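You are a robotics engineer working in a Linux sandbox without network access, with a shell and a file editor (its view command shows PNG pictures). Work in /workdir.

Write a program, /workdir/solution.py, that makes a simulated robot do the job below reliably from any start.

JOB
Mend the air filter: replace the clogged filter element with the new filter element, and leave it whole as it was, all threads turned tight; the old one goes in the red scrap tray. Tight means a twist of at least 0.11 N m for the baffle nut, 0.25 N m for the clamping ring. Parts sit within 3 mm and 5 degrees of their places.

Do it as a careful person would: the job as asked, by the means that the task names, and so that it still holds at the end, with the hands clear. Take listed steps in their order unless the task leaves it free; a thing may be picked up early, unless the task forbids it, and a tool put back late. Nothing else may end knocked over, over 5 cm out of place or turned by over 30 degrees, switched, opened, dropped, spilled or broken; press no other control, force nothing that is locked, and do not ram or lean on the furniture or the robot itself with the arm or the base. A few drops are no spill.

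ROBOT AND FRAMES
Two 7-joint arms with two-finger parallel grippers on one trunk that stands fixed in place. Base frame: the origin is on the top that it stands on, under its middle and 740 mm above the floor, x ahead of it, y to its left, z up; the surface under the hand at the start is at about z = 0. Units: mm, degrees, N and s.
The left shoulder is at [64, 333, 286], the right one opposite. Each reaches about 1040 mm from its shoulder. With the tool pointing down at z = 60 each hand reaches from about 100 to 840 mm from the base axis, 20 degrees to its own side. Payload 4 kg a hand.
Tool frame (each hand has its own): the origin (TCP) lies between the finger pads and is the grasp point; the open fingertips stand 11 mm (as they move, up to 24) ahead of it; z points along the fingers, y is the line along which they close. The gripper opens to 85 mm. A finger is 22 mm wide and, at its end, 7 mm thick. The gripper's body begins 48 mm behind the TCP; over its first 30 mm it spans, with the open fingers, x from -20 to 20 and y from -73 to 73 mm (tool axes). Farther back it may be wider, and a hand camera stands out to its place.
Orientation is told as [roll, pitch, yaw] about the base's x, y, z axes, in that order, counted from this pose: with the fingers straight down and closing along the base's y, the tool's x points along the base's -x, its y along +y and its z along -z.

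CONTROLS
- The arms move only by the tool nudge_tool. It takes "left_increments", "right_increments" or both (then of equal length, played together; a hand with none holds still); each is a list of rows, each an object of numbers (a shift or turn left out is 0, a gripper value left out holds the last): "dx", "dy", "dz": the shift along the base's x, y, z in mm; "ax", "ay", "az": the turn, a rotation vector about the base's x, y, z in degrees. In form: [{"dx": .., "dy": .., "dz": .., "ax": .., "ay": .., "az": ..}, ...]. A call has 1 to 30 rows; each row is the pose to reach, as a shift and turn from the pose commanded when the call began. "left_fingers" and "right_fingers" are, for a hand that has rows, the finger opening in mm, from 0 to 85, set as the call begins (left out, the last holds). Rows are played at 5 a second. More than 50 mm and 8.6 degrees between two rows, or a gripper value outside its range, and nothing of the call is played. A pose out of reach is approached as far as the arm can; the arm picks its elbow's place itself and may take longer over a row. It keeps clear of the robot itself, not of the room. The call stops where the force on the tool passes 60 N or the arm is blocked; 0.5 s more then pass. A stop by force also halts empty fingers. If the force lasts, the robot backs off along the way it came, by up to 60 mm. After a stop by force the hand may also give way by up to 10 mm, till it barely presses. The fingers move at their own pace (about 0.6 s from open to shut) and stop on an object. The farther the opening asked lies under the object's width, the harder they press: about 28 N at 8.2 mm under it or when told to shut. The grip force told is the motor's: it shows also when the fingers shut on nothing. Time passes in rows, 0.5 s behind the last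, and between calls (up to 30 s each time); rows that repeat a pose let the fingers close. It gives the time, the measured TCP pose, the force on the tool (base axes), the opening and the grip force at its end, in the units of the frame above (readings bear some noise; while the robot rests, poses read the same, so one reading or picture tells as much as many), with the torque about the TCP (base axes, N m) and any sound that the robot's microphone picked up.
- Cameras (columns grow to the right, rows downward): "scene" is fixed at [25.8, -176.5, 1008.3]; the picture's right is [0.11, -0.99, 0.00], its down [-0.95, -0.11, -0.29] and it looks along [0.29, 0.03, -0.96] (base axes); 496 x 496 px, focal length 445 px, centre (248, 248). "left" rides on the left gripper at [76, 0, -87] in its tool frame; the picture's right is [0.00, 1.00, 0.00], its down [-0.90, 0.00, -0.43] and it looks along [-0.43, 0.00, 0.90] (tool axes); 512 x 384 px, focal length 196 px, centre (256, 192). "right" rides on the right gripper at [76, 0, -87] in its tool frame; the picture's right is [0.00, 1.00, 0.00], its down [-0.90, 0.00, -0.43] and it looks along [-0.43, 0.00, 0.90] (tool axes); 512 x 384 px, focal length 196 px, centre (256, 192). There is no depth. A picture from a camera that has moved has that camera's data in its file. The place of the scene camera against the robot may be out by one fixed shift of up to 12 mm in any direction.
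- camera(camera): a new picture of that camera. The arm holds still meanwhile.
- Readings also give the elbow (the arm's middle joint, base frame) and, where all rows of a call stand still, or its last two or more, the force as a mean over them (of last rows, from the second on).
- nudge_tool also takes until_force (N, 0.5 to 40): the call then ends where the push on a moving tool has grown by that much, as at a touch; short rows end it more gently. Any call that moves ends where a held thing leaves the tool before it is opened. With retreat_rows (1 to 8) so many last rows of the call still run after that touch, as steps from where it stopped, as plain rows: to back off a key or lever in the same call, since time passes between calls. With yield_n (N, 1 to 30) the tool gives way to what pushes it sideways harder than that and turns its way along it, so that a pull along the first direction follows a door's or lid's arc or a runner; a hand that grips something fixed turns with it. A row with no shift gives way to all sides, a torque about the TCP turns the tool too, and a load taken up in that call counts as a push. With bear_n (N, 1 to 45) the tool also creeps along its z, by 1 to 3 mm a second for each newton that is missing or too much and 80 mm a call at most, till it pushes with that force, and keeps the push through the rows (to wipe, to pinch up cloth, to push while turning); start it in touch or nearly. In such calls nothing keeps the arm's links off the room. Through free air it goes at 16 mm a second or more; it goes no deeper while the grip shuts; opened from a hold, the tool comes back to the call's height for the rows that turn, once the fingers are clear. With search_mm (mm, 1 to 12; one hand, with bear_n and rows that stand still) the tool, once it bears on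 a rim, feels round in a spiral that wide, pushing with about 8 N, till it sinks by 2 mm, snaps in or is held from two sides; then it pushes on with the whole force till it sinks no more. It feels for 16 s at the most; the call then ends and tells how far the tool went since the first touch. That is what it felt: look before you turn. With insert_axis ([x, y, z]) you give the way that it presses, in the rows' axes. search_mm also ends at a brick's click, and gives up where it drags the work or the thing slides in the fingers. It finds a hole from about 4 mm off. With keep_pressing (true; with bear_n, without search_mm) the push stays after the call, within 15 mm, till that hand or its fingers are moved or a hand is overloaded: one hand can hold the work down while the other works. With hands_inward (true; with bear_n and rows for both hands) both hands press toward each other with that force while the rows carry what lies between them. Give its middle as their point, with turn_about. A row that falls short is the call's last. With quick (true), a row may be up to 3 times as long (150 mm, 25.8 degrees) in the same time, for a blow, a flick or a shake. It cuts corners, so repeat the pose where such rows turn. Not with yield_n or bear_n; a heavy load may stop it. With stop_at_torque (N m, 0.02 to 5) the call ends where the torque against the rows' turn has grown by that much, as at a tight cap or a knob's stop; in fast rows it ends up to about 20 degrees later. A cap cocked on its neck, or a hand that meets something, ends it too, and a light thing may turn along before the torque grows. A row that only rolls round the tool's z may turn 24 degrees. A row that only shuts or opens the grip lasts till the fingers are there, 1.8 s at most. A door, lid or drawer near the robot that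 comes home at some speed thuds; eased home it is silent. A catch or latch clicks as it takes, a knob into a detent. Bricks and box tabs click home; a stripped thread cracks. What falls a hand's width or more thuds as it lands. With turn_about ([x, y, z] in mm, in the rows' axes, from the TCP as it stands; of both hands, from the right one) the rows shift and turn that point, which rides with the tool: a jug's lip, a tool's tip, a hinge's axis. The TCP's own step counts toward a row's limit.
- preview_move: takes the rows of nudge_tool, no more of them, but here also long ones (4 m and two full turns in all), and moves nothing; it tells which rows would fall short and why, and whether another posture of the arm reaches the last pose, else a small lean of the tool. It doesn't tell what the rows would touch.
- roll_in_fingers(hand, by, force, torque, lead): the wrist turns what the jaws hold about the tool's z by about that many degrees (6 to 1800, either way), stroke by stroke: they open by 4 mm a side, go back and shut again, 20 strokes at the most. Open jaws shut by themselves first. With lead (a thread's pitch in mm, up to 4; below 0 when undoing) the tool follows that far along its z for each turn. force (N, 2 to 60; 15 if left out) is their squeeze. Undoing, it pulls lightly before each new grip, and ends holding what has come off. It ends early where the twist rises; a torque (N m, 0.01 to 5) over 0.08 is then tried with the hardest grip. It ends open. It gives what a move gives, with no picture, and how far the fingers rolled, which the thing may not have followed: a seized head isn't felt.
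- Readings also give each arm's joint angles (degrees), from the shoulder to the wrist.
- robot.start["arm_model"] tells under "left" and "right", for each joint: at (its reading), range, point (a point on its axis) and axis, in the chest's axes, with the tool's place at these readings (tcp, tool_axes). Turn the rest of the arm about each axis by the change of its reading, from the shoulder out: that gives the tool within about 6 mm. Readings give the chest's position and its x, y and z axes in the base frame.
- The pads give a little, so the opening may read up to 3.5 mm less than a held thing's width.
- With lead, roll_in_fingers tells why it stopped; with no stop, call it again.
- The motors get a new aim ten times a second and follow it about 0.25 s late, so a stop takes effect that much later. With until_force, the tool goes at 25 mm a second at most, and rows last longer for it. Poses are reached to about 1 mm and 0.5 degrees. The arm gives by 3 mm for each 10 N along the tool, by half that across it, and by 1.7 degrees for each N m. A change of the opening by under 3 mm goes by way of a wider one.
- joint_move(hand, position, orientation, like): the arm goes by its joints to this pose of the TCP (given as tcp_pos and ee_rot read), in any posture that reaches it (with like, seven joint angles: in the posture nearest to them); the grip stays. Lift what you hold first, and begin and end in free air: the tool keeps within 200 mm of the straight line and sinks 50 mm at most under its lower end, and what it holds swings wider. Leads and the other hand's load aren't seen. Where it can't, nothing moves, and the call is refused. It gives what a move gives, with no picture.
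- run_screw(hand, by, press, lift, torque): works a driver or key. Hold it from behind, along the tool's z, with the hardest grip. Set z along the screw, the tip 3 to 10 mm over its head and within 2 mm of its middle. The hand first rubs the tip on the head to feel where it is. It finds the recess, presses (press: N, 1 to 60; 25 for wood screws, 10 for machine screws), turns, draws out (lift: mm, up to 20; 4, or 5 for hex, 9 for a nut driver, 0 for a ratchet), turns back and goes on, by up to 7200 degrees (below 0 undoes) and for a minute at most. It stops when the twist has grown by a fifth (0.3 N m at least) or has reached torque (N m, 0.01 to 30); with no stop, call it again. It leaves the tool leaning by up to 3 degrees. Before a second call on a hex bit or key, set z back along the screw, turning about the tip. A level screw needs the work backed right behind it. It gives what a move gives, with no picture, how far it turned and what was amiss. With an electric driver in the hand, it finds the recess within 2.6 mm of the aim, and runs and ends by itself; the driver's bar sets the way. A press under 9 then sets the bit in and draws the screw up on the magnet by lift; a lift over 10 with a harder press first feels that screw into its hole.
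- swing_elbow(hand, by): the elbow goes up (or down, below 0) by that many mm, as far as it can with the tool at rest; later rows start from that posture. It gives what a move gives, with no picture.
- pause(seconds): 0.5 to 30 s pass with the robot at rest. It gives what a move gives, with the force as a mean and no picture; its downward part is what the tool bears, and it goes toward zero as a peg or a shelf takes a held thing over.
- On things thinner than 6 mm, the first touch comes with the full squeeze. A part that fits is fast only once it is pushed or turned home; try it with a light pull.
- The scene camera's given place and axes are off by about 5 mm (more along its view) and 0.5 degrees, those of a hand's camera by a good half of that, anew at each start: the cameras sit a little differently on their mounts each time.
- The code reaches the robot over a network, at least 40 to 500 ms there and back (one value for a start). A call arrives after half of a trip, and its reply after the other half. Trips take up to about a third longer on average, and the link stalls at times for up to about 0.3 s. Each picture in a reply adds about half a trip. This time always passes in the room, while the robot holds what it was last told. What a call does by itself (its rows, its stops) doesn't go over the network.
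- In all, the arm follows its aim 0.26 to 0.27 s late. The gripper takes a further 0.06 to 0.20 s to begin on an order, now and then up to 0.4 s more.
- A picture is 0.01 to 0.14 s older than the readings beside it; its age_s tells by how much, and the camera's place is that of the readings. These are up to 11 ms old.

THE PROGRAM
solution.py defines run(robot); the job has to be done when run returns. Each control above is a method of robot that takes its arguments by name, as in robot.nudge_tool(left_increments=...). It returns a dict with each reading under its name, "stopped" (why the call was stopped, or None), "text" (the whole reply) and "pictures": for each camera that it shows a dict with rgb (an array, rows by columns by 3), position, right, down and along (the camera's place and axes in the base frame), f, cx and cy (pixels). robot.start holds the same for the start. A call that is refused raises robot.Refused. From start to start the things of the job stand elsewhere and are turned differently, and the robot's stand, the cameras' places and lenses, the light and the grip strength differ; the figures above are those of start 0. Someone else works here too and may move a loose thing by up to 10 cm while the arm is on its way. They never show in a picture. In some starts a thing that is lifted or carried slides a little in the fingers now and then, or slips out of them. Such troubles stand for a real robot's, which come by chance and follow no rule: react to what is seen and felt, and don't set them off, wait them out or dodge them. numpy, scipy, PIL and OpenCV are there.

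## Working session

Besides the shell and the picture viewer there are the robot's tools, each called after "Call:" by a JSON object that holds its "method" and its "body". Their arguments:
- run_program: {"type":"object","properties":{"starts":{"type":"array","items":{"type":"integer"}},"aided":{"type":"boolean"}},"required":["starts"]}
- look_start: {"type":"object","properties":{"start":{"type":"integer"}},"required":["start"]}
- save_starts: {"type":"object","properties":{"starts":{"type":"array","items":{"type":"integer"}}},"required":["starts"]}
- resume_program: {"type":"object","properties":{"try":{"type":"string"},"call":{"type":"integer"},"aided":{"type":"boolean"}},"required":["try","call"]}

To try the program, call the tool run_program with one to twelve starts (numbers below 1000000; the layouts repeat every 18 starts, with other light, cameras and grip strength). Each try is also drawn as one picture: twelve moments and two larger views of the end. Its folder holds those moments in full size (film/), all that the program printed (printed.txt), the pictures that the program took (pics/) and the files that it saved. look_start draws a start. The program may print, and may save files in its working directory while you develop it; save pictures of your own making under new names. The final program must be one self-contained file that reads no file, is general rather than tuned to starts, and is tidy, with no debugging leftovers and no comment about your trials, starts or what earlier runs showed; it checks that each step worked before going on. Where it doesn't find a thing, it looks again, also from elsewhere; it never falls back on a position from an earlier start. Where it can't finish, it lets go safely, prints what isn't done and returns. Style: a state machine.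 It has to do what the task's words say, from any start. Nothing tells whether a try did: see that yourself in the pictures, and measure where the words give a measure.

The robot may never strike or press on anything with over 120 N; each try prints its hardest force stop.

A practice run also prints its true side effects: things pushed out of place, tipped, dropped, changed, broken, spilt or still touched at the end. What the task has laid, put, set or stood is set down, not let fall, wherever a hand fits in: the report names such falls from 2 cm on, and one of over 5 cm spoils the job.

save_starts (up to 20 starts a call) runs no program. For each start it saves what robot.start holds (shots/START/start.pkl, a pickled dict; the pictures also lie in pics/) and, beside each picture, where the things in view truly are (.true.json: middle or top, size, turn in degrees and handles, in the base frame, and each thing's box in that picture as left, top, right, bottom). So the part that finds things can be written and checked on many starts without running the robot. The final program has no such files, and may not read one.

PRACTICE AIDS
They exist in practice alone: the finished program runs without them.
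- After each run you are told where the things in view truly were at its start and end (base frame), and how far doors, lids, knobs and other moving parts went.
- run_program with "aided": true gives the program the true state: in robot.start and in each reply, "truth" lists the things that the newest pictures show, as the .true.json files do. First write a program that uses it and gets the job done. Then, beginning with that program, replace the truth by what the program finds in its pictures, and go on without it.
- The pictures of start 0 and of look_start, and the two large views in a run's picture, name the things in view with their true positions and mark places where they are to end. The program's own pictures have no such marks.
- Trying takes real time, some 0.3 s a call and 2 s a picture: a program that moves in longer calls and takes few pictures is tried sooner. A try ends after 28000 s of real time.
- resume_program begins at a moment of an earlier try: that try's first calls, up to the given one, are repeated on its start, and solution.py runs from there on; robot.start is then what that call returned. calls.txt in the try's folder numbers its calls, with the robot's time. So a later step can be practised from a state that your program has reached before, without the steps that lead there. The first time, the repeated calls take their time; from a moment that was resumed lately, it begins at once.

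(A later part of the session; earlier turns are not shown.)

```bash
cd /workdir; cat src/h_job.py src/z_run.py
```

```text
# ---------------------------------------------------------------- the job

RING_TILT, RING_HEIGHT, RING_WIDTH, RING_PITCH = 62.0, 78.0, 59.0, 2.0
RING_STROKE = (-63.0, 2.0)
NUT_STROKES, NUT_PITCH = ((15.0, 155.0), (25.0, 135.0), (40.0, 120.0)), 1.0
THREAD_LENGTH = 6.5
RING_TWIST, NUT_TWIST = 0.25, 0.11
TWIST_AIM, TWIST_LEAST = 1.8, 1.25      # times the twist that counts as tight
SIDE_POSTURE = (50.0, -8.0, 122.0, 41.0, -60.0, 5.0)
RESTING_POSTURE = (-72.0, 11.0, 10.0, 71.0, -2.0, 97.0, -143.0)
ATTEMPTS, MOST_STEPS = 5, 70

# Where the survey looks from: toward the shoulder and to its right from the filter, the height, and the turn.
SURVEY = ((130.0, 70.0, 330.0, -83.0), (110.0, 40.0, 300.0, 0.0), (30.0, 0.0, 205.0, 0.0), (20.0, 0.0, 205.0, 77.0),
          (20.0, 0.0, 205.0, 152.0), (130.0, 10.0, 300.0, 110.0), (150.0, 170.0, 330.0, 75.0))
FURTHER_SURVEY = ((60.0, 80.0, 215.0, 30.0), (60.0, 60.0, 215.0, -60.0), (70.0, 0.0, 215.0, -130.0),
                  (110.0, -60.0, 215.0, -30.0), (110.0, -60.0, 215.0, 50.0))


class Job(Worker):
    """The state machine. Each state does one step and checks it; the next follows from where the parts then are."""

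    def __init__(self, robot):
        super().__init__(robot)
        self.failures = []
        self.upright_posture = self.stroke = None
        self.at_side = self.twisted = False
        self.ring_rise = self.nut_rise = 0.0
        self.ring_free = self.ring_tight = self.nut_tight = False

    def run(self):
        state = self.next_state()
        for _ in range(MOST_STEPS):
            if state is None:
                break
            try:
                state()
                state = self.next_state()
            except (Trouble, self.robot.Refused, ValueError) as trouble:
                print(f"{state.__name__}: {trouble}")
                self.failures.append(state.__name__)
                self.twisted |= isinstance(trouble, NoWay) and self.upright_posture is not None
                state = self.recover if self.failures.count(state.__name__) < ATTEMPTS else None
        self.finish()

    def next_state(self):
        if self.bench is None:
            return self.survey
        if self.stray():
            return self.retrieve
        if self.twisted:
            return self.untwist
        if self.awkward:
            return self.move_awkward
        if self.fallen():
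            return self.stand_up
        if self.old.place not in ("tray", "gone"):
            if self.stack.place == "filter":
                return self.remove_stack if self.ring_free else self.undo_ring
            return self.remove_nut if self.nut.place == "filter" else self.scrap_old
        if self.new.place != "filter":
            return self.fit_new
        if not self.nut_tight:
            return self.tighten_nut if self.nut.place == "filter" else self.start_nut
        if not self.ring_tight:
            return self.tighten_ring if self.stack.place == "filter" else self.fit_stack
        return None

    def stray(self):
        return next((part for part in self.parts if part.place == "astray"), None)

    def fallen(self):
        return next((part for part in (self.stack, self.nut, self.new)
                     if part.place == "bench" and part.seen.shape.lean), None)

    def finish(self):
        """Leaves the hand empty and clear, and tells what isn't done."""
        left = [words for done, words in ((self.old.place == "tray", "the clogged element is not in the scrap tray"),
                                          (self.new.place == "filter", "the new element is not in the filter"),
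                                          (self.nut_tight, "the baffle nut has not been tightened on it"),
                                          (self.ring_tight, "the clamping ring has not been tightened again"))
                if not done]
        if left or self.at_side:
            for step in (self.recover, self.put_down_here, self.withdraw):
                try:
                    step()
                except (Trouble, self.robot.Refused, ValueError) as trouble:
                    print(f"{step.__name__}: {trouble}")
        print("Not done: " + "; ".join(left) + "." if left else "The filter is mended.")

    def put_down_here(self):
        if self.held:
            self.hand.go(self.hand.aim.level(10.0), step=5.0, until_force=4.0)
            self.let_go("astray", flat(self.hand.aim.at))

    def withdraw(self):
        if self.bench and not self.at_side and not self.held:
            self.travel(self.over_filter())

    # -- survey

    def survey(self):
        """Finds the filter, the tray and the new element, and learns where the bench is bare."""
        self.swing_other_arm_aside()
        rough = self.sight_filter()
        views = list(self.views_round(rough, SURVEY))
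        plate = find_filter(views, rough.at, 60.0)
        if plate is None or len(views) < 4:
            raise Trouble("the filter is not to be seen from close by")
        self.plate, self.mount = calibrate(views, plate)
        for part in (self.stack, self.nut, self.old):
            self.put(part, "filter", self.seat(part))
        self.tray = self.new.seen = None
        self.find_loose_things(views)
        further = self.views_round(self.plate, FURTHER_SURVEY)
        while not (self.tray and self.new.seen):
            views.append(next(further, None))
            if views[-1] is None:
                raise Trouble(f"the {'new element' if self.tray else 'scrap tray'} is not to be seen")
            self.find_loose_things(views[-1:])
        self.bench = Bench(self.plate, views, self.tray.bodies() + self.new.seen.bodies())

    def swing_other_arm_aside(self):
        """Takes the right hand and its elbow out of the left arm's way."""
        aside = Pose(self.other.shoulder + [70.0, -390.0, 145.0], -45.0)
        self.other.go(aside)
        with suppress(Trouble):
            self.other.jump(aside, RESTING_POSTURE)

    def sight_filter(self):
        """The filter's rough place, from the fixed camera or else from the hand's as it goes along the bench."""
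        middle, span, plate = np.array([350.0, 0.0, 0.0]), 600.0, None
        if len(self.failures) % 2 == 0:
            plate = find_filter([View(self.robot.camera(camera="scene")["pictures"]["scene"])], middle, span)
        for y, yaw in product((-120.0, 60.0, 240.0), (90.0, 0.0)):
            pose = Pose(np.array([300.0, y, 350.0]), yaw)
            if plate is None and self.hand.can_follow([pose]):
                self.hand.go(pose, rest=1)
                plate = find_filter([self.look()], middle, span)
        if plate is None:
            raise Trouble("the filter is not to be seen")
        return plate

    def views_round(self, plate, viewpoints):
        facing = self.facing(plate.at)
        for near, aside, height, turn in viewpoints:
            point = self.beside(plate.at + near * heading(facing) + aside * heading(facing - 90.0))
            pose = Pose(point + UP * height, facing + turn)
            if self.hand.can_follow([pose]):
                self.hand.go(pose, rest=2, fingers=85.0)
                yield self.look()

    def find_loose_things(self, views):
        def best(shape):
            found = [found for view in views for found in search(view, [shape], self.plate.at, 260.0, self.things())]
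            return max((one for one in found if one.score > SURE), key=lambda one: one.score, default=None)

        self.tray, self.new.seen = self.tray or best(TRAY), self.new.seen or best(NEW_ELEMENT)

    # -- either thread

    def wring(self, pose_at, start, end, tight):
        """Turns a gripped, seated part on in small steps, reading the twist. True if it is then tight."""
        readings, most = [], 0.0
        for turn in np.arange(start - 2.0, end, -2.0):
            self.hand.go(pose_at(turn))
            readings.append(self.hand.twist(self.plate.at))
            most = max(most, sum(readings[-4:]) / 4.0)
            if most > TWIST_AIM * tight:
                break
        print(f"Turned with {most:.2f} N m; {tight} N m is tight.")
        return most > TWIST_LEAST * tight

    # -- the clamping ring, which the hand takes from the side

    def at_ring(self, turn, back=5.0, up=0.0):
        yaw = self.facing(self.plate.at) + turn
        return Pose(self.plate.at + back * heading(yaw) + UP * (RING_HEIGHT + self.ring_rise + up), yaw, RING_TILT)

    def over_filter(self):
        facing = self.facing(self.plate.at)
        return Pose(self.beside(self.plate.at + 60.0 * heading(facing)) + UP * 230.0, facing - 15.0)

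    def reach_for_ring(self):
        self.travel(self.over_filter())
        self.hand.fingers(85.0, rest=1)
        if self.upright_posture is None:
            self.upright_posture = self.hand.read("joint angles")
        entry = self.at_ring(-23.0, 90.0, 125.0)
        wrist = entry.at - WRIST_BEHIND * entry.axes()[:, 2]
        self.at_side = True
        self.hand.jump(entry, (-bearing(wrist - self.hand.shoulder),) + SIDE_POSTURE)
        self.hand.go(self.at_ring(-23.0, 70.0, 32.0), step=30.0, rest=1)
        self.hand.settle(1.0)
        if self.hand.go(self.at_ring(-23.0), step=5.0, rest=1, until_force=8.0):
            raise Trouble("the fingers met something on their way to the ring")
        self.hand.settle(1.0)

    def leave_ring(self):
        if self.hand.aim.at[2] < RING_HEIGHT + 80.0:
            self.hand.fingers(80.0)
            if apart(self.hand.aim.at, self.plate.at) < 20.0:
                self.swing_round_ring(-23.0)
            self.hand.go(self.at_ring(-23.0, 70.0, 32.0), step=20.0, fingers=85.0)
            self.hand.go(self.at_ring(-23.0, 90.0, 150.0))
        self.hand.jump(self.over_filter(), self.upright_posture)
        self.at_side = False

    def swing_round_ring(self, turn, step=8.0, up=0.0, wait=0, **options):
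        start = self.hand.aim.yaw - self.facing(self.plate.at)
        turns = np.linspace(start, turn, max(1, math.ceil(abs(turn - start) / step)) + 1)[1:]
        return self.hand.play([self.hand.aim] * wait + [self.at_ring(value, up=up) for value in turns], **options)

    def grip_ring(self, turn):
        self.swing_round_ring(turn, step=8.3, wait=3, fingers=75.0)
        if abs(self.hand.fingers(RING_WIDTH - 10.0, rest=1) - RING_WIDTH) > 3.5:
            raise Trouble("the fingers did not close on the ring")

    def unscrew_ring(self):
        low, high = RING_STROKE
        for _ in range(26):
            self.grip_ring(low)
            self.ring_rise = min(THREAD_LENGTH, self.ring_rise + RING_PITCH * (high - low) / 360.0)
            self.swing_round_ring(high)
            if self.ring_rise > THREAD_LENGTH - 1.2 and not self.is_fast():
                return
        raise Trouble("the ring does not come off its thread")

    def undo_ring(self):
        self.reach_for_ring()
        self.unscrew_ring()
        self.ring_free = True
        self.leave_ring()

    def tighten_ring(self):
        self.reach_for_ring()
        low, high = RING_STROKE
        for _ in range(30):
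            self.grip_ring(high)
            start, step = self.hand.aim.yaw, 8.0 if self.ring_rise > 1.9 else 5.0
            stiff = self.swing_round_ring(low, step, up=-0.75, stop_at_torque=0.25)
            gained = start - self.hand.aim.yaw
            self.ring_rise = max(0.0, self.ring_rise - RING_PITCH * gained / 360.0)
            if stiff and self.ring_rise < 2.2:
                self.grip_ring(high)
                self.ring_tight = self.wring(self.at_ring, high, low, RING_TWIST)
                if self.ring_tight:
                    self.leave_ring()
                    return
            elif stiff and gained < 20.0:
                self.unscrew_ring()
                self.put(self.stack, "astray")
                raise Trouble("the ring went on askew")
        raise Trouble("the ring does not come tight")

    # -- the baffle nut, which the hand takes from above

    def at_nut(self, turn, up=0.0):
        seen = Sighting(NUT, self.seat(self.nut) + UP * (self.nut_rise + up))
        return gripping(seen, self.facing(self.plate.at) + turn)

    def nut_stroke(self):
        """The longest stroke on the nut for which the arm has room."""
        for low, high in NUT_STROKES:
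            if self.way_to(self.at_nut(low, HOVER), self.space(), then=[self.at_nut(low), self.at_nut(high)]):
                return low, high
        raise NoWay("the hand has no room to turn the baffle nut")

    def reach_for_nut(self, turn):
        self.hand.fingers(self.nut.opening, rest=1)
        self.travel(self.at_nut(turn, HOVER))
        self.close_on(self.nut, self.at_nut(turn))

    def grip_nut(self, turn):
        start = replace(self.at_nut(turn), yaw=self.hand.aim.yaw)
        self.hand.play([start] * 3 + between(start, self.at_nut(turn), turn=23.5), fingers=36.0)
        if abs(self.hand.fingers(NUT.width - 12.0, rest=1) - NUT.width) > 3.0:
            raise Trouble("the fingers did not close on the baffle nut")

    def unscrew_nut(self):
        """Turns the gripped nut off its thread and lifts it."""
        low, high = self.stroke
        for _ in range(int(3200.0 / (high - low))):
            self.nut_rise = min(THREAD_LENGTH, self.nut_rise + NUT_PITCH * (high - low) / 360.0)
            self.hand.go(self.at_nut(high), turn=8.5 if self.nut_rise < 0.5 else 20.0, rest=1)
            self.put(self.nut, "filter", self.seat(self.nut) + UP * self.nut_rise)
            if self.nut_rise > THREAD_LENGTH - 1.2 and self.lift(self.nut, self.nut.lift - self.nut_rise):
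                return
            self.grip_nut(low)
        raise Trouble("the baffle nut does not come off its thread")

    def remove_nut(self):
        self.stroke = self.stroke or self.nut_stroke()
        self.reach_for_nut(self.stroke[0])
        self.unscrew_nut()
        self.park()

    def start_nut(self):
        low, high = self.stroke
        seat = self.seat(self.nut)
        self.take_from_bench(self.nut, lambda: self.grasps(self.nut, [seat], tilts=(0.0,)))
        pose, _ = self.bring_over([seat], yaws=[self.facing(self.plate.at) + high])
        self.seat_held(pose.raised(self.nut_rise), early=16.0)
        start = self.hand.aim
        self.hand.go(replace(start.raised(-1.2), yaw=start.yaw - (high - low)), turn=10.0, rest=1)
        if not self.is_fast():
            raise Trouble("the baffle nut does not take the thread")
        self.nut_rise -= NUT_PITCH * (high - low) / 360.0
        self.held = None
        self.put(self.nut, "filter", seat)

    def tighten_nut(self):
        low, high = self.stroke
        if np.linalg.norm(self.hand.aim.at - self.at_nut(high).at) > 10.0:
            self.reach_for_nut(high)
        for _ in range(int(3200.0 / (high - low))):
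            self.grip_nut(high)
            start, turn = self.hand.aim.yaw, 20.0 if self.nut_rise > 1.4 else 10.0
            stiff = self.hand.go(self.at_nut(low, -0.75), turn=turn, stop_at_torque=0.1)
            gained = start - self.hand.aim.yaw
            self.nut_rise = max(0.0, self.nut_rise - NUT_PITCH * gained / 360.0)
            if (stiff and self.nut_rise < 2.0) or self.nut_rise == 0.0:
                self.grip_nut(high)
                self.nut_tight = self.wring(self.at_nut, high, high - 70.0, NUT_TWIST)
                if self.nut_tight:
                    self.hand.fingers(self.nut.opening)
                    self.hand.go(self.hand.aim.raised(HOVER), step=15.0)
                    return
            elif stiff and gained < 30.0:
                self.grip_nut(low)
                self.unscrew_nut()
                raise Trouble("the baffle nut went on askew")
        raise Trouble("the baffle nut does not come tight")

    # -- the parts that are only lifted and set down

    def remove_stack(self):
        if not self.take_from_filter(self.stack, self.free_spots(self.stack)[:3]):
            self.ring_free = False
            raise Trouble("the ring still holds the bowl")
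        self.park()

    def tray_spots(self):
        towards = heading(self.facing(self.tray.at))
        return [self.tray.at + UP * TRAY_FLOOR + shift * towards for shift in (0.0, 12.0)]

    def bring_over_tray(self):
        """Carries the held part over the tray, following the tray if a look shows that it has been moved."""
        for _ in range(4):
            known, target = self.tray, self.bring_over(self.tray_spots())
            found = self.spot_tray(self.look())
            if found and apart(found.at, known.at) < 7.0:
                return target
            self.locate_tray()
            if apart(self.tray.at, known.at) < 7.0:
                return self.bring_over(self.tray_spots())
        raise Trouble("the scrap tray does not stay where it is seen")

    def scrap_old(self):
        self.locate_tray()
        if self.old.place == "bench":
            self.take_from_bench(self.old, lambda: self.grasps(self.old, self.tray_spots()))
        elif not self.take_from_filter(self.old, self.tray_spots()):
            raise Trouble("the clogged element does not come away")
        pose, spot = self.bring_over_tray()
        if self.lower(pose) > 13.0:
            raise Trouble("the clogged element does not reach the tray's floor")
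        self.let_go("tray", spot)

    def fit_part(self, part, landmark, proud, early):
        """Sets a part on the filter, and sees that its landmark then stands on the filter's axis."""
        seat = self.seat(part)
        self.take_from_bench(part, lambda: self.grasps(part, [seat]))
        pose, _ = self.bring_over([seat])
        self.seat_held(pose.raised(proud), early)
        self.let_go("filter", seat)
        found = fit(self.look(), Sighting(landmark, seat))
        if found.score > SURE and apart(found.at, seat) > 3.5:
            self.put(part, "astray")
            raise Trouble(f"the {part.name} stands beside its seat")

    def fit_new(self):
        self.fit_part(self.new, NEW_ELEMENT, 0.0, 14.0)

    def fit_stack(self):
        self.fit_part(self.stack, NIPPLE, 1.4, 20.0)

    # -- when a step has gone wrong

    def recover(self):
        """Leaves the hand empty and free to move; a part that is still in it is set down."""
        if self.at_side:
            self.leave_ring()
            return
        if self.held:
            part = self.held.part
            self.hand.fingers(self.hand.opening)
            if not self.slipped() and not self.is_fast():
                self.park()
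                return
            if self.slipped():
                self.put(part, "astray", flat(self.hand.aim.at))
            else:
                self.put(part, "filter", self.seat(part))
            self.held = None
        self.hand.fingers(float(np.clip(self.hand.read("width") + 20.0, 44.0, 85.0)))
        if self.in_reach(self.hand.aim.raised(20.0)):
            self.hand.go(self.hand.aim.raised(20.0), step=10.0)

    def retrieve(self):
        """Looks for a stray part where it left the hand and then all round. If it is nowhere, it is on the filter."""
        part, facing = self.stray(), self.facing(self.plate.at)
        if part is self.old and self.failures.count("retrieve") >= 2:
            part.place, part.seen = "gone", None
            return
        ring = [self.plate.at + 170.0 * heading(facing + turn) for turn in range(0, 360, 60)]
        for near, looks in [(part.seen.at, 3)] + [(point, 1) for point in ring]:
            if self.sight(part, near, looks):
                in_tray = part is self.old and part.seen.at[2] == TRAY_FLOOR
                self.put(part, "tray" if in_tray else "bench")
                return
        self.put(part, "astray", self.seat(part) + UP * (self.nut_rise if part is self.nut else 0.0))
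        if not self.take_from_filter(part, self.free_spots(part)[:3]):
            self.put(part, "filter")
            raise Trouble(f"the {part.name} holds fast on the filter")
        self.park()

    def untwist(self):
        """Brings the arm back to the posture in which it works from above."""
        self.twisted = False
        with suppress(NoWay):
            self.travel(self.over_filter())
        if np.abs(self.hand.read("joint angles") - self.upright_posture).max() > 25.0:
            self.hand.go(self.hand.aim.level(max(self.hand.aim.at[2], 200.0)))
            self.hand.jump(self.over_filter(), self.upright_posture)

    def move_awkward(self):
        """Takes a part that the hand could not get at for its step in any other way, and parks it."""
        part, self.awkward = self.awkward, None
        self.take_from_bench(part, lambda: self.grasps(part, self.free_spots(part)[:3]))
        self.park()

    def stand_up(self):
        """Turns a fallen part about the fingers' closing line, or else lays it so that the next grip can."""
        part, self.twisted = self.fallen(), True
        grip = self.take_from_bench(
            part, lambda: [pose for _, pose in self.turning_grasps(part, self.space(without=(part,)))])
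        with suppress(NoWay):
            self.set_down(tilts=righting_tilts(part, grip))
            return
        for lie in self.handy_lies(part):
            facing = self.facing(lie.at)
            with suppress(NoWay):
                self.set_down([lie.at], yaws=[facing + wrap(grip.yaw + lie.yaw - part.seen.yaw - facing)])
                return
        raise Trouble(f"there is no room to stand the {part.name} up")


def run(robot):
    Job(robot).run()
```

```bash
cd /workdir; cat src/g_work.py
```

```text
# ---------------------------------------------------------------- looking, carrying and setting down

WRIST_BEHIND, ARM_REACH = 309.5, 727.0
TILTS = (0.0, 8.0, -8.0, 16.0, -16.0, 24.0, -24.0, 32.0, -32.0)
TURNING_TILTS = (-36.0, -28.0, -20.0, 0.0, 46.0, 54.0, 62.0)
VIEWPOINTS = ((0.0, 0.0), (55.0, 0.0), (110.0, 0.0), (110.0, 24.0), (165.0, 24.0))    # how far back, and the lean
HOVER = 46.0
SURE = 0.55
TOO_CROWDED = 250.0


def righting_tilts(part, pose):
    """Leans of the hand that bring a fallen part, taken in this pose, to its next way of resting, the best first."""
    lean = part.seen.shape.lean
    goal = max(shape.lean for shape in (part.shape,) + FALLEN[part.shape] if shape.lean < lean - 30.0)
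    forward = abs(wrap(pose.yaw - part.seen.yaw)) > 90.0 if part.seen.shape.period else pose.tilt <= 0.0
    tilts = [pose.tilt + (1.0 if forward else -1.0) * (lean - goal - short) for short in (0.0, 11.0, 22.0)]
    return [tilt for tilt in tilts if TURNING_TILTS[0] - 1.0 <= tilt <= TURNING_TILTS[-1] + 1.0]


class Worker:
    """The left hand and what it knows of the bench."""

    def __init__(self, robot):
        self.robot = robot
        self.hand, self.other = Hand(robot, "left"), Hand(robot, "right")
        self.mount = np.zeros(6)
        self.plate = self.tray = self.bench = None
        self.held = self.awkward = None
        self.tried = []
        self.stack = Part("bowl with its guard and ring", STACK, STACK_SEAT, 62.0, 70.0)
        self.nut = Part("baffle nut", NUT, NUT_SEAT, 42.0, 30.0)
        self.old = Part("clogged element", OLD_ELEMENT, ELEMENT_SEAT, 44.0, 62.0)
        self.new = Part("new element", NEW_ELEMENT, ELEMENT_SEAT, 44.0, 62.0, place="bench")
        self.parts = (self.stack, self.nut, self.old, self.new)

    # -- what is where

    def seat(self, part):
        return self.plate.at + UP * part.seat

    def put(self, part, place, foot=None):
        part.place = place
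        if foot is not None:
            part.seen = Sighting(part.shape, np.array(foot))

    def things(self, without=()):
        """The bodies of the filter and of the parts that stand about. A stray part may be on the filter too."""
        bodies = placed(HEAD_BODIES, self.plate.at, self.plate.yaw)
        for part in self.parts:
            if part not in without and part.place != "hand" and part.seen:
                bodies += part.seen.bodies()
                if part.place == "astray":
                    bodies += placed(part.shape.bodies, self.seat(part))
        return bodies

    def space(self, without=()):
        bodies = self.things(without) + placed([drum(68.0, 0.0, 400.0)], flat(self.other.shoulder))
        if self.tray:
            bodies += placed(TRAY_WALLS, self.tray.at, self.tray.yaw)
        return Space(self.bench, bodies)

    # -- choosing poses and ways

    def facing(self, point):
        """The yaw at which the wrist is in the middle of its range, for work at this point."""
        return bearing(self.hand.shoulder - point)

    def beside(self, point):
        """The point, moved off the other arm's shoulder until a hand has room to turn over it."""
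        away = flat(point - self.other.shoulder)
        return point + away * max(0.0, 195.0 / np.linalg.norm(away) - 1.0)

    def yaws(self, point):
        return self.facing(point) + np.arange(-150.0, 151.0, 15.0)

    def in_reach(self, pose):
        return np.linalg.norm(pose.at - WRIST_BEHIND * pose.axes()[:, 2] - self.hand.shoulder) < ARM_REACH

    def balls(self, pose):
        return self.held.balls(pose) if self.held else hand_balls(pose, self.hand.opening)

    def ways(self, start, goal, space):
        """Ways up, across and down to goal, as lists of poses with their cost, the best first."""
        middle = self.beside(self.plate.at + 100.0 * heading(self.facing(self.plate.at) - 30.0))
        found = []
        for height in np.arange(min(start.at[2], goal.at[2]), max(260.0, start.at[2] + 1.0), 15.0):
            ends = [pose.level(max(height, pose.at[2])) for pose in (start, goal)]
            for index, pose in enumerate((start, goal)):
                while not self.in_reach(ends[index]) and ends[index].at[2] > pose.at[2] + 5.0:
                    ends[index] = ends[index].raised(-5.0)
            hub = [replace(pose, at=middle + UP * height) for pose in (start, goal)]
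            for extra, corners in ((0.0, ends), (25.0, [ends[0], *hub, ends[1]])):
                line = [pose for pair in zip(corners, corners[1:]) for pose in between(*pair, 15.0, 12.0)]
                if all(self.in_reach(pose) for pose in line[:-1]):
                    cost = 4.0 * max(space.crowding(self.balls(pose)) for pose in line) + extra + 0.05 * height
                    found.append((cost, corners + [goal]))
        return [way for _, way in sorted(found, key=lambda entry: entry[0])]

    def way_to(self, goal, space, then=()):
        """The best way to goal that the arm can follow, and from there through the poses in then."""
        ways = self.ways(self.hand.aim, goal, space)
        direct, roundabout = ([way for way in ways if len(way) == size][:1] for size in (3, 5))
        for way in sorted(direct + roundabout, key=lambda way: [id(other) for other in ways].index(id(way))):
            if self.hand.can_follow(way + list(then)):
                return way
        return None

    def follow(self, way):
        corners = [self.hand.aim] + way
        step = 30.0 if self.held else 45.0
        self.hand.play([pose for pair in zip(corners, corners[1:]) for pose in between(*pair, step)] + [way[-1]])
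        self.check_held()

    def travel(self, goal):
        way = self.way_to(goal, self.space())
        if way is None:
            raise NoWay("the arm finds no clear way")
        self.follow(way)

    def rise_for(self, part, foot):
        return part.lift if apart(foot, self.plate.at) < 5.0 else HOVER

    def ranked(self, poses, part, space, rise):
        """Those of the poses at a part that are in reach, with their cost, the best first."""
        found = []
        for pose in poses:
            if self.in_reach(pose) and self.in_reach(pose.raised(rise)):
                cost = sum(space.crowding(hand_balls(pose.raised(up), part.opening)) for up in (0.0, rise))
                cost += 60.0 * sum(np.linalg.norm(pose.numbers() - old.numbers()) < 8.0 for old in self.tried)
                found.append((cost + 0.015 * abs(pose.yaw - self.hand.aim.yaw), pose))
        return sorted((entry for entry in found if entry[0] < TOO_CROWDED), key=lambda entry: entry[0])

    def takes(self, part, tilt, space):
        """Poses for taking a part with this lean of the hand; one that lies is taken across its axis."""
        seen, yaws = part.seen, self.yaws(part.seen.at)
        if seen.shape.period:
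            yaws = [yaw for yaw in wrap(seen.yaw) + np.arange(-360.0, 361.0, 180.0) if yaws[0] - 8 < yaw < yaws[-1] + 8]
        return self.ranked([gripping(seen, yaw, tilt) for yaw in yaws], part, space, self.rise_for(part, seen.at))

    def puts(self, hold, targets, tilt, space, yaws=None):
        """Poses for leaving a held part, each with its cost and its target, the best first."""
        found = []
        for rank, target in enumerate(targets):
            poses = [hold.over(target, yaw, tilt) for yaw in (self.yaws(target) if yaws is None else yaws)]
            found += [(cost + 4.0 * rank, pose, target) for cost, pose in
                      self.ranked(poses, hold.part, space, self.rise_for(hold.part, target))[:4]]
        return sorted(found, key=lambda entry: entry[0])

    def grasps(self, part, targets, tilts=TILTS):
        """Poses for taking a part that also let it be put at one of the targets, the best first."""
        space, found = self.space(without=(part,)), []
        for tilt in tilts:
            takes = self.takes(part, tilt, space)[:4]
            puts = takes and self.puts(Hold(part, takes[0][1], part.seen.shape.width), targets, tilt, space)
            if puts:
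                found += [(cost + puts[0][0] + 0.6 * abs(tilt), pose) for cost, pose in takes]
        return [pose for _, pose in sorted(found, key=lambda entry: entry[0])]

    def turning_grasps(self, part, space):
        """Poses for taking a fallen part, with their cost. Those from which the hand can right it come first."""
        found = []
        for tilt in TURNING_TILTS:
            for cost, pose in self.takes(part, tilt, space)[:3]:
                choices = len(righting_tilts(part, pose))
                if choices or tilt == 0.0:
                    found.append((cost + (90.0, 30.0, 10.0, 0.0)[choices] + 0.2 * abs(tilt), pose))
        return sorted(found, key=lambda entry: entry[0])

    def handy_lies(self, part):
        """Ways to lay the held, fallen part in which the hand can then take it for righting, the best first."""
        space, found = self.space(), []
        for spot, turn in product(self.free_spots(part), np.arange(-90.0, 91.0, 30.0)):
            lie = Sighting(part.seen.shape, spot, self.facing(spot) + turn)
            found += [(cost, pose, lie) for cost, pose in self.turning_grasps(replace(part, seen=lie), space)[:1]
                      if pose.tilt]
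        for _, pose, lie in sorted(found, key=lambda entry: entry[0])[:12]:
            if self.way_to(pose.raised(HOVER), space, then=[pose.raised(-4.0)]):
                yield lie

    def free_spots(self, part):
        """Bare places on the bench near the filter with room for the hand, the best first."""
        space = self.space(without=(part,))
        ticks = np.arange(-230.0, 231.0, 10.0)
        spots = np.array([self.plate.at + [x, y, 0.0] for x in ticks for y in ticks])
        room = space.gaps(np.c_[spots, np.full(len(spots), part.seen.shape.radius())])
        merit = np.minimum(room, 60.0) - 0.12 * np.linalg.norm(spots - self.plate.at, axis=1)
        found = []
        for index in np.argsort(-merit):
            spot = spots[index]
            if room[index] > 10.0 and all(apart(spot, other) > 35.0 for _, other in found):
                poses = [gripping(Sighting(part.shape, spot), yaw) for yaw in self.yaws(spot)]
                found += [(cost - merit[index], spot) for cost, _ in self.ranked(poses, part, space, 130.0)[:1]]
            if len(found) == 8:
                break
        if not found:
            raise Trouble(f"there is no room to set the {part.name} down")
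        return [spot for _, spot in sorted(found, key=lambda entry: entry[0])]

    # -- looking

    def look(self):
        picture = self.robot.camera(camera="left")["pictures"]["left"]
        return View(picture, 0.0 if self.held else float(self.hand.read("width")), self.mount)

    def views_of(self, point):
        """Pictures of a point's surroundings, each from another side."""
        space, used = self.space(), []
        for _ in range(5):
            found = []
            for yaw, (back, tilt), height in product(self.yaws(point)[::2], VIEWPOINTS, (150.0, 205.0)):
                pose = Pose(flat(point) + back * heading(yaw) + UP * height, yaw, tilt)
                if self.in_reach(pose):
                    eye = pose.at + pose.axes() @ [76.0, 0.0, -87.0]
                    sight = np.linspace(point + UP * 20.0, eye, 12)[3:]
                    cost = 4.0 * space.crowding(self.balls(pose)) + space.crowding(np.c_[sight, np.full(9, 8.0)])
                    cost += 0.02 * (np.linalg.norm(pose.at - self.hand.aim.at) + abs(yaw - self.hand.aim.yaw))
                    cost += 0.05 * abs(back - 55.0) + 0.4 * tilt + sum(max(0.0, 70.0 - abs(yaw - old)) for old in used)
                    found.append((cost, pose))
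            for _, pose in sorted(found, key=lambda entry: entry[0])[:12]:
                way = self.way_to(pose, space)
                if way:
                    self.follow(way)
                    used.append(pose.yaw)
                    yield self.look()
                    break

    def level_at(self, point):
        """The height of what lies under a point: the tray's floor, the filter's plate, or the bench."""
        for thing, half, level in ((self.tray, [52.0, 42.0], TRAY_FLOOR), (self.plate, [40.0, 60.0], PLATE_TOP)):
            if np.all(np.abs((point - thing.at) @ turned(UP * thing.yaw))[:2] < half):
                return level
        return 0.0

    def spot(self, view, part, near, span):
        """The part, if this picture shows it resting near a place."""
        others, near = self.things(without=(part,)), flat(near) + UP * self.level_at(near)
        fits = [fit(view, replace(part.seen, at=near), others)] + search(view, part.shapes(), near, span, others)
        for found in sorted(fits, key=lambda found: 0.05 * bool(found.shape.lean) - found.score)[:6]:
            level = self.level_at(found.at)
            if found.score > SURE and level != found.at[2]:
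                found = fit(view, replace(found, at=flat(found.at) + UP * level), others)
            if found.score > SURE and not self.bench.cluttered(found):
                if found.shape.period == 180.0:
                    found.yaw = self.facing(found.at) + wrap(2.0 * (found.yaw - self.facing(found.at))) / 2.0
                return found
        return None

    def still_there(self, view, part):
        """Where to grip a part that a close look shows in its known place, else None."""
        if part.seen.shape.lean:
            found = fit(view, part.seen, self.things(without=(part,)))
            return part.seen if found.score > SURE / 2.0 and apart(found.at, part.seen.at) < 6.0 else None
        found = self.spot(view, part, part.seen.at, 25.0)
        return found if found and apart(found.at, part.seen.at) < 5.0 else None

    def sight(self, part, near, looks):
        """Looks for a part round a place, from one side after another until it is seen."""
        for view in islice(self.views_of(near), looks):
            found = self.spot(view, part, near, 130.0) or self.spot(view, part, self.plate.at, 260.0)
            if found:
                part.seen = found
                return True
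        return False

    def locate(self, part):
        if not self.sight(part, part.seen.at, 4):
            self.put(part, "astray")
            raise Trouble(f"the {part.name} is not to be seen")

    def spot_tray(self, view):
        """The tray, if this picture shows it in its known place or moved from there."""
        others = self.things()
        fits = [fit(view, self.tray, others)] + search(view, [TRAY], self.tray.at, 150.0, others, count=2)
        found = max(fits, key=lambda found: found.score)
        return found if found.score > SURE else None

    def locate_tray(self):
        for view in self.views_of(self.tray.at):
            found = self.spot_tray(view)
            if found:
                self.tray = found
                return
        raise Trouble("the scrap tray is not to be seen")

    # -- taking and leaving

    def slipped(self):
        return self.hand.read("width") < min(self.held.width, self.held.part.seen.shape.width) - 5.0

    def check_held(self):
        if self.held and self.slipped():
            raise Trouble(f"the {self.held.part.name} slipped out of the fingers")

    def go_over(self, part, poses):
        """Brings the open hand over a part, and gives the first of the poses that the arm can take."""
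        self.hand.fingers(part.opening, rest=1)
        space, rise = self.space(), self.rise_for(part, part.seen.at)
        for pose in poses[:14]:
            way = self.way_to(pose.raised(HOVER), space, then=[pose.raised(-3.0), pose.raised(rise)])
            if way:
                self.tried.append(pose)
                self.follow(way)
                return pose
        raise NoWay(f"the hand cannot get at the {part.name}")

    def close_on(self, part, pose):
        """Goes down round a part and grips it."""
        self.hand.settle()
        if self.hand.go(pose, step=5.0, rest=1, until_force=6.0):
            raise Trouble(f"the fingers met something on their way down to the {part.name}")
        self.hand.settle()
        width = part.seen.shape.width
        spare = 9.0 if part.seen.shape.lean else 3.0
        if not width - 3.0 < self.hand.fingers(max(0.0, width - 12.0)) < width + spare:
            raise Trouble(f"the fingers did not close on the {part.name}")

    def take_from_bench(self, part, choose):
        """Picks a part up in one of the poses that choose gives. A last look shows whether it has been moved."""
        for _ in range(5):
            self.locate(part)
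            self.awkward = part
            pose = self.go_over(part, choose())
            self.awkward = None
            view = self.look()
            found = self.still_there(view, part)
            if found:
                part.seen = found
                pose = gripping(found, pose.yaw, pose.tilt)
                self.hand.go(pose.raised(HOVER), rest=1)
                self.close_on(part, pose)
                if not self.lift(part, HOVER):
                    raise Trouble(f"the {part.name} does not come away from the bench")
                return pose
            part.seen = self.spot(view, part, part.seen.at, 130.0) or part.seen
        self.put(part, "astray")
        raise Trouble(f"the {part.name} does not stay where it is seen")

    def take_from_filter(self, part, targets, tilts=TILTS):
        """Lifts a part off the filter. False if it holds fast."""
        self.close_on(part, self.go_over(part, self.grasps(part, targets, tilts)))
        return self.lift(part, part.lift)

    def is_fast(self, pull=5.0):
        """Whether what the fingers grip holds against a light pull upward."""
        start, height = self.hand.aim, self.hand.read("tcp_pos")[2]
        stopped = self.hand.go(start.raised(pull), step=1.0, rest=2, until_force=6.0)
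        fast = stopped or self.hand.read("tcp_pos")[2] - height < pull / 2.0
        self.hand.go(start.raised(0.0 if fast else 1.5), step=3.0)
        return fast

    def lift(self, part, rise):
        """Raises a gripped part, gently at first. False if it holds fast."""
        start, before = self.hand.aim, part.place
        self.held = Hold(part, replace(start, at=self.hand.read("tcp_pos")), float(self.hand.read("width")))
        self.put(part, "hand")
        if self.hand.go(start.raised(10.0), step=2.0, until_force=9.0):
            self.held = None
            self.put(part, before)
            self.hand.go(start, step=3.0)
            return False
        self.tried = []
        self.hand.go(start.raised(rise), step=10.0, rest=1)
        self.check_held()
        return True

    def bring_over(self, targets, yaws=None, tilts=None):
        """Carries the held part to above the first target that suits, and gives the pose for leaving it there."""
        part, space = self.held.part, self.space()
        for tilt in [self.held.tilt] if tilts is None else tilts:
            for _, pose, target in self.puts(self.held, targets, tilt, space, yaws)[:14]:
                way = self.way_to(pose.raised(self.rise_for(part, target)), space, then=[pose.raised(-4.0)])
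                if way:
                    self.follow(way)
                    return pose, target
        raise NoWay(f"the arm finds no way to carry the {part.name}")

    def lower(self, pose, early=14.0):
        """Lowers the held part until it bears, and tells how far over the pose that was."""
        self.hand.settle()
        if not self.hand.go(pose.raised(early), step=5.0, until_force=4.0):
            if not self.hand.go(pose.raised(-8.0), step=1.5, until_force=3.0):
                raise Trouble(f"nothing bears the {self.held.part.name}")
        self.check_held()
        return float(self.hand.read("tcp_pos")[2] - pose.at[2])

    def seat_held(self, pose, early):
        """Lowers the held part on to the filter, feeling for its seat if it bears too soon."""
        if self.lower(pose, early) > 2.5:
            self.hand.feel(3.0, 6.0)
            self.check_held()
        if self.hand.read("tcp_pos")[2] - pose.at[2] > early - 3.0 or apart(self.hand.aim.at, pose.at) > 6.0:
            raise Trouble(f"the {self.held.part.name} does not go down to its seat")

    def let_go(self, place, foot):
        part, self.held = self.held.part, None
        self.put(part, place, foot)
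        self.hand.fingers(part.opening)
        self.hand.go(self.hand.aim.raised(HOVER), step=10.0, rest=2)

    def set_down(self, spots=None, yaws=None, tilts=None):
        """Leaves the held part on a bare place of the bench. How it came to rest is yet to be seen."""
        part = self.held.part
        spots = spots or self.free_spots(part)
        while spots:
            pose, spot = self.bring_over(spots, yaws, tilts)
            if self.lower(pose) < 13.0:
                self.let_go("astray", spot)
                return
            self.hand.go(pose.raised(HOVER + 25.0), step=10.0)
            spots = [other for other in spots if apart(other, spot) > 50.0]
        raise Trouble(f"there is no room to set the {part.name} down")

    def park(self):
        """Sets the held part down, and sees that it stands where it was left."""
        part = self.held.part
        upright = part.seen.shape is part.shape
        self.set_down()
        found = upright and fit(self.look(), part.seen, self.things(without=(part,)))
        if found and found.score > SURE and apart(found.at, part.seen.at) < 8.0:
            self.put(part, "bench", found.at)
```

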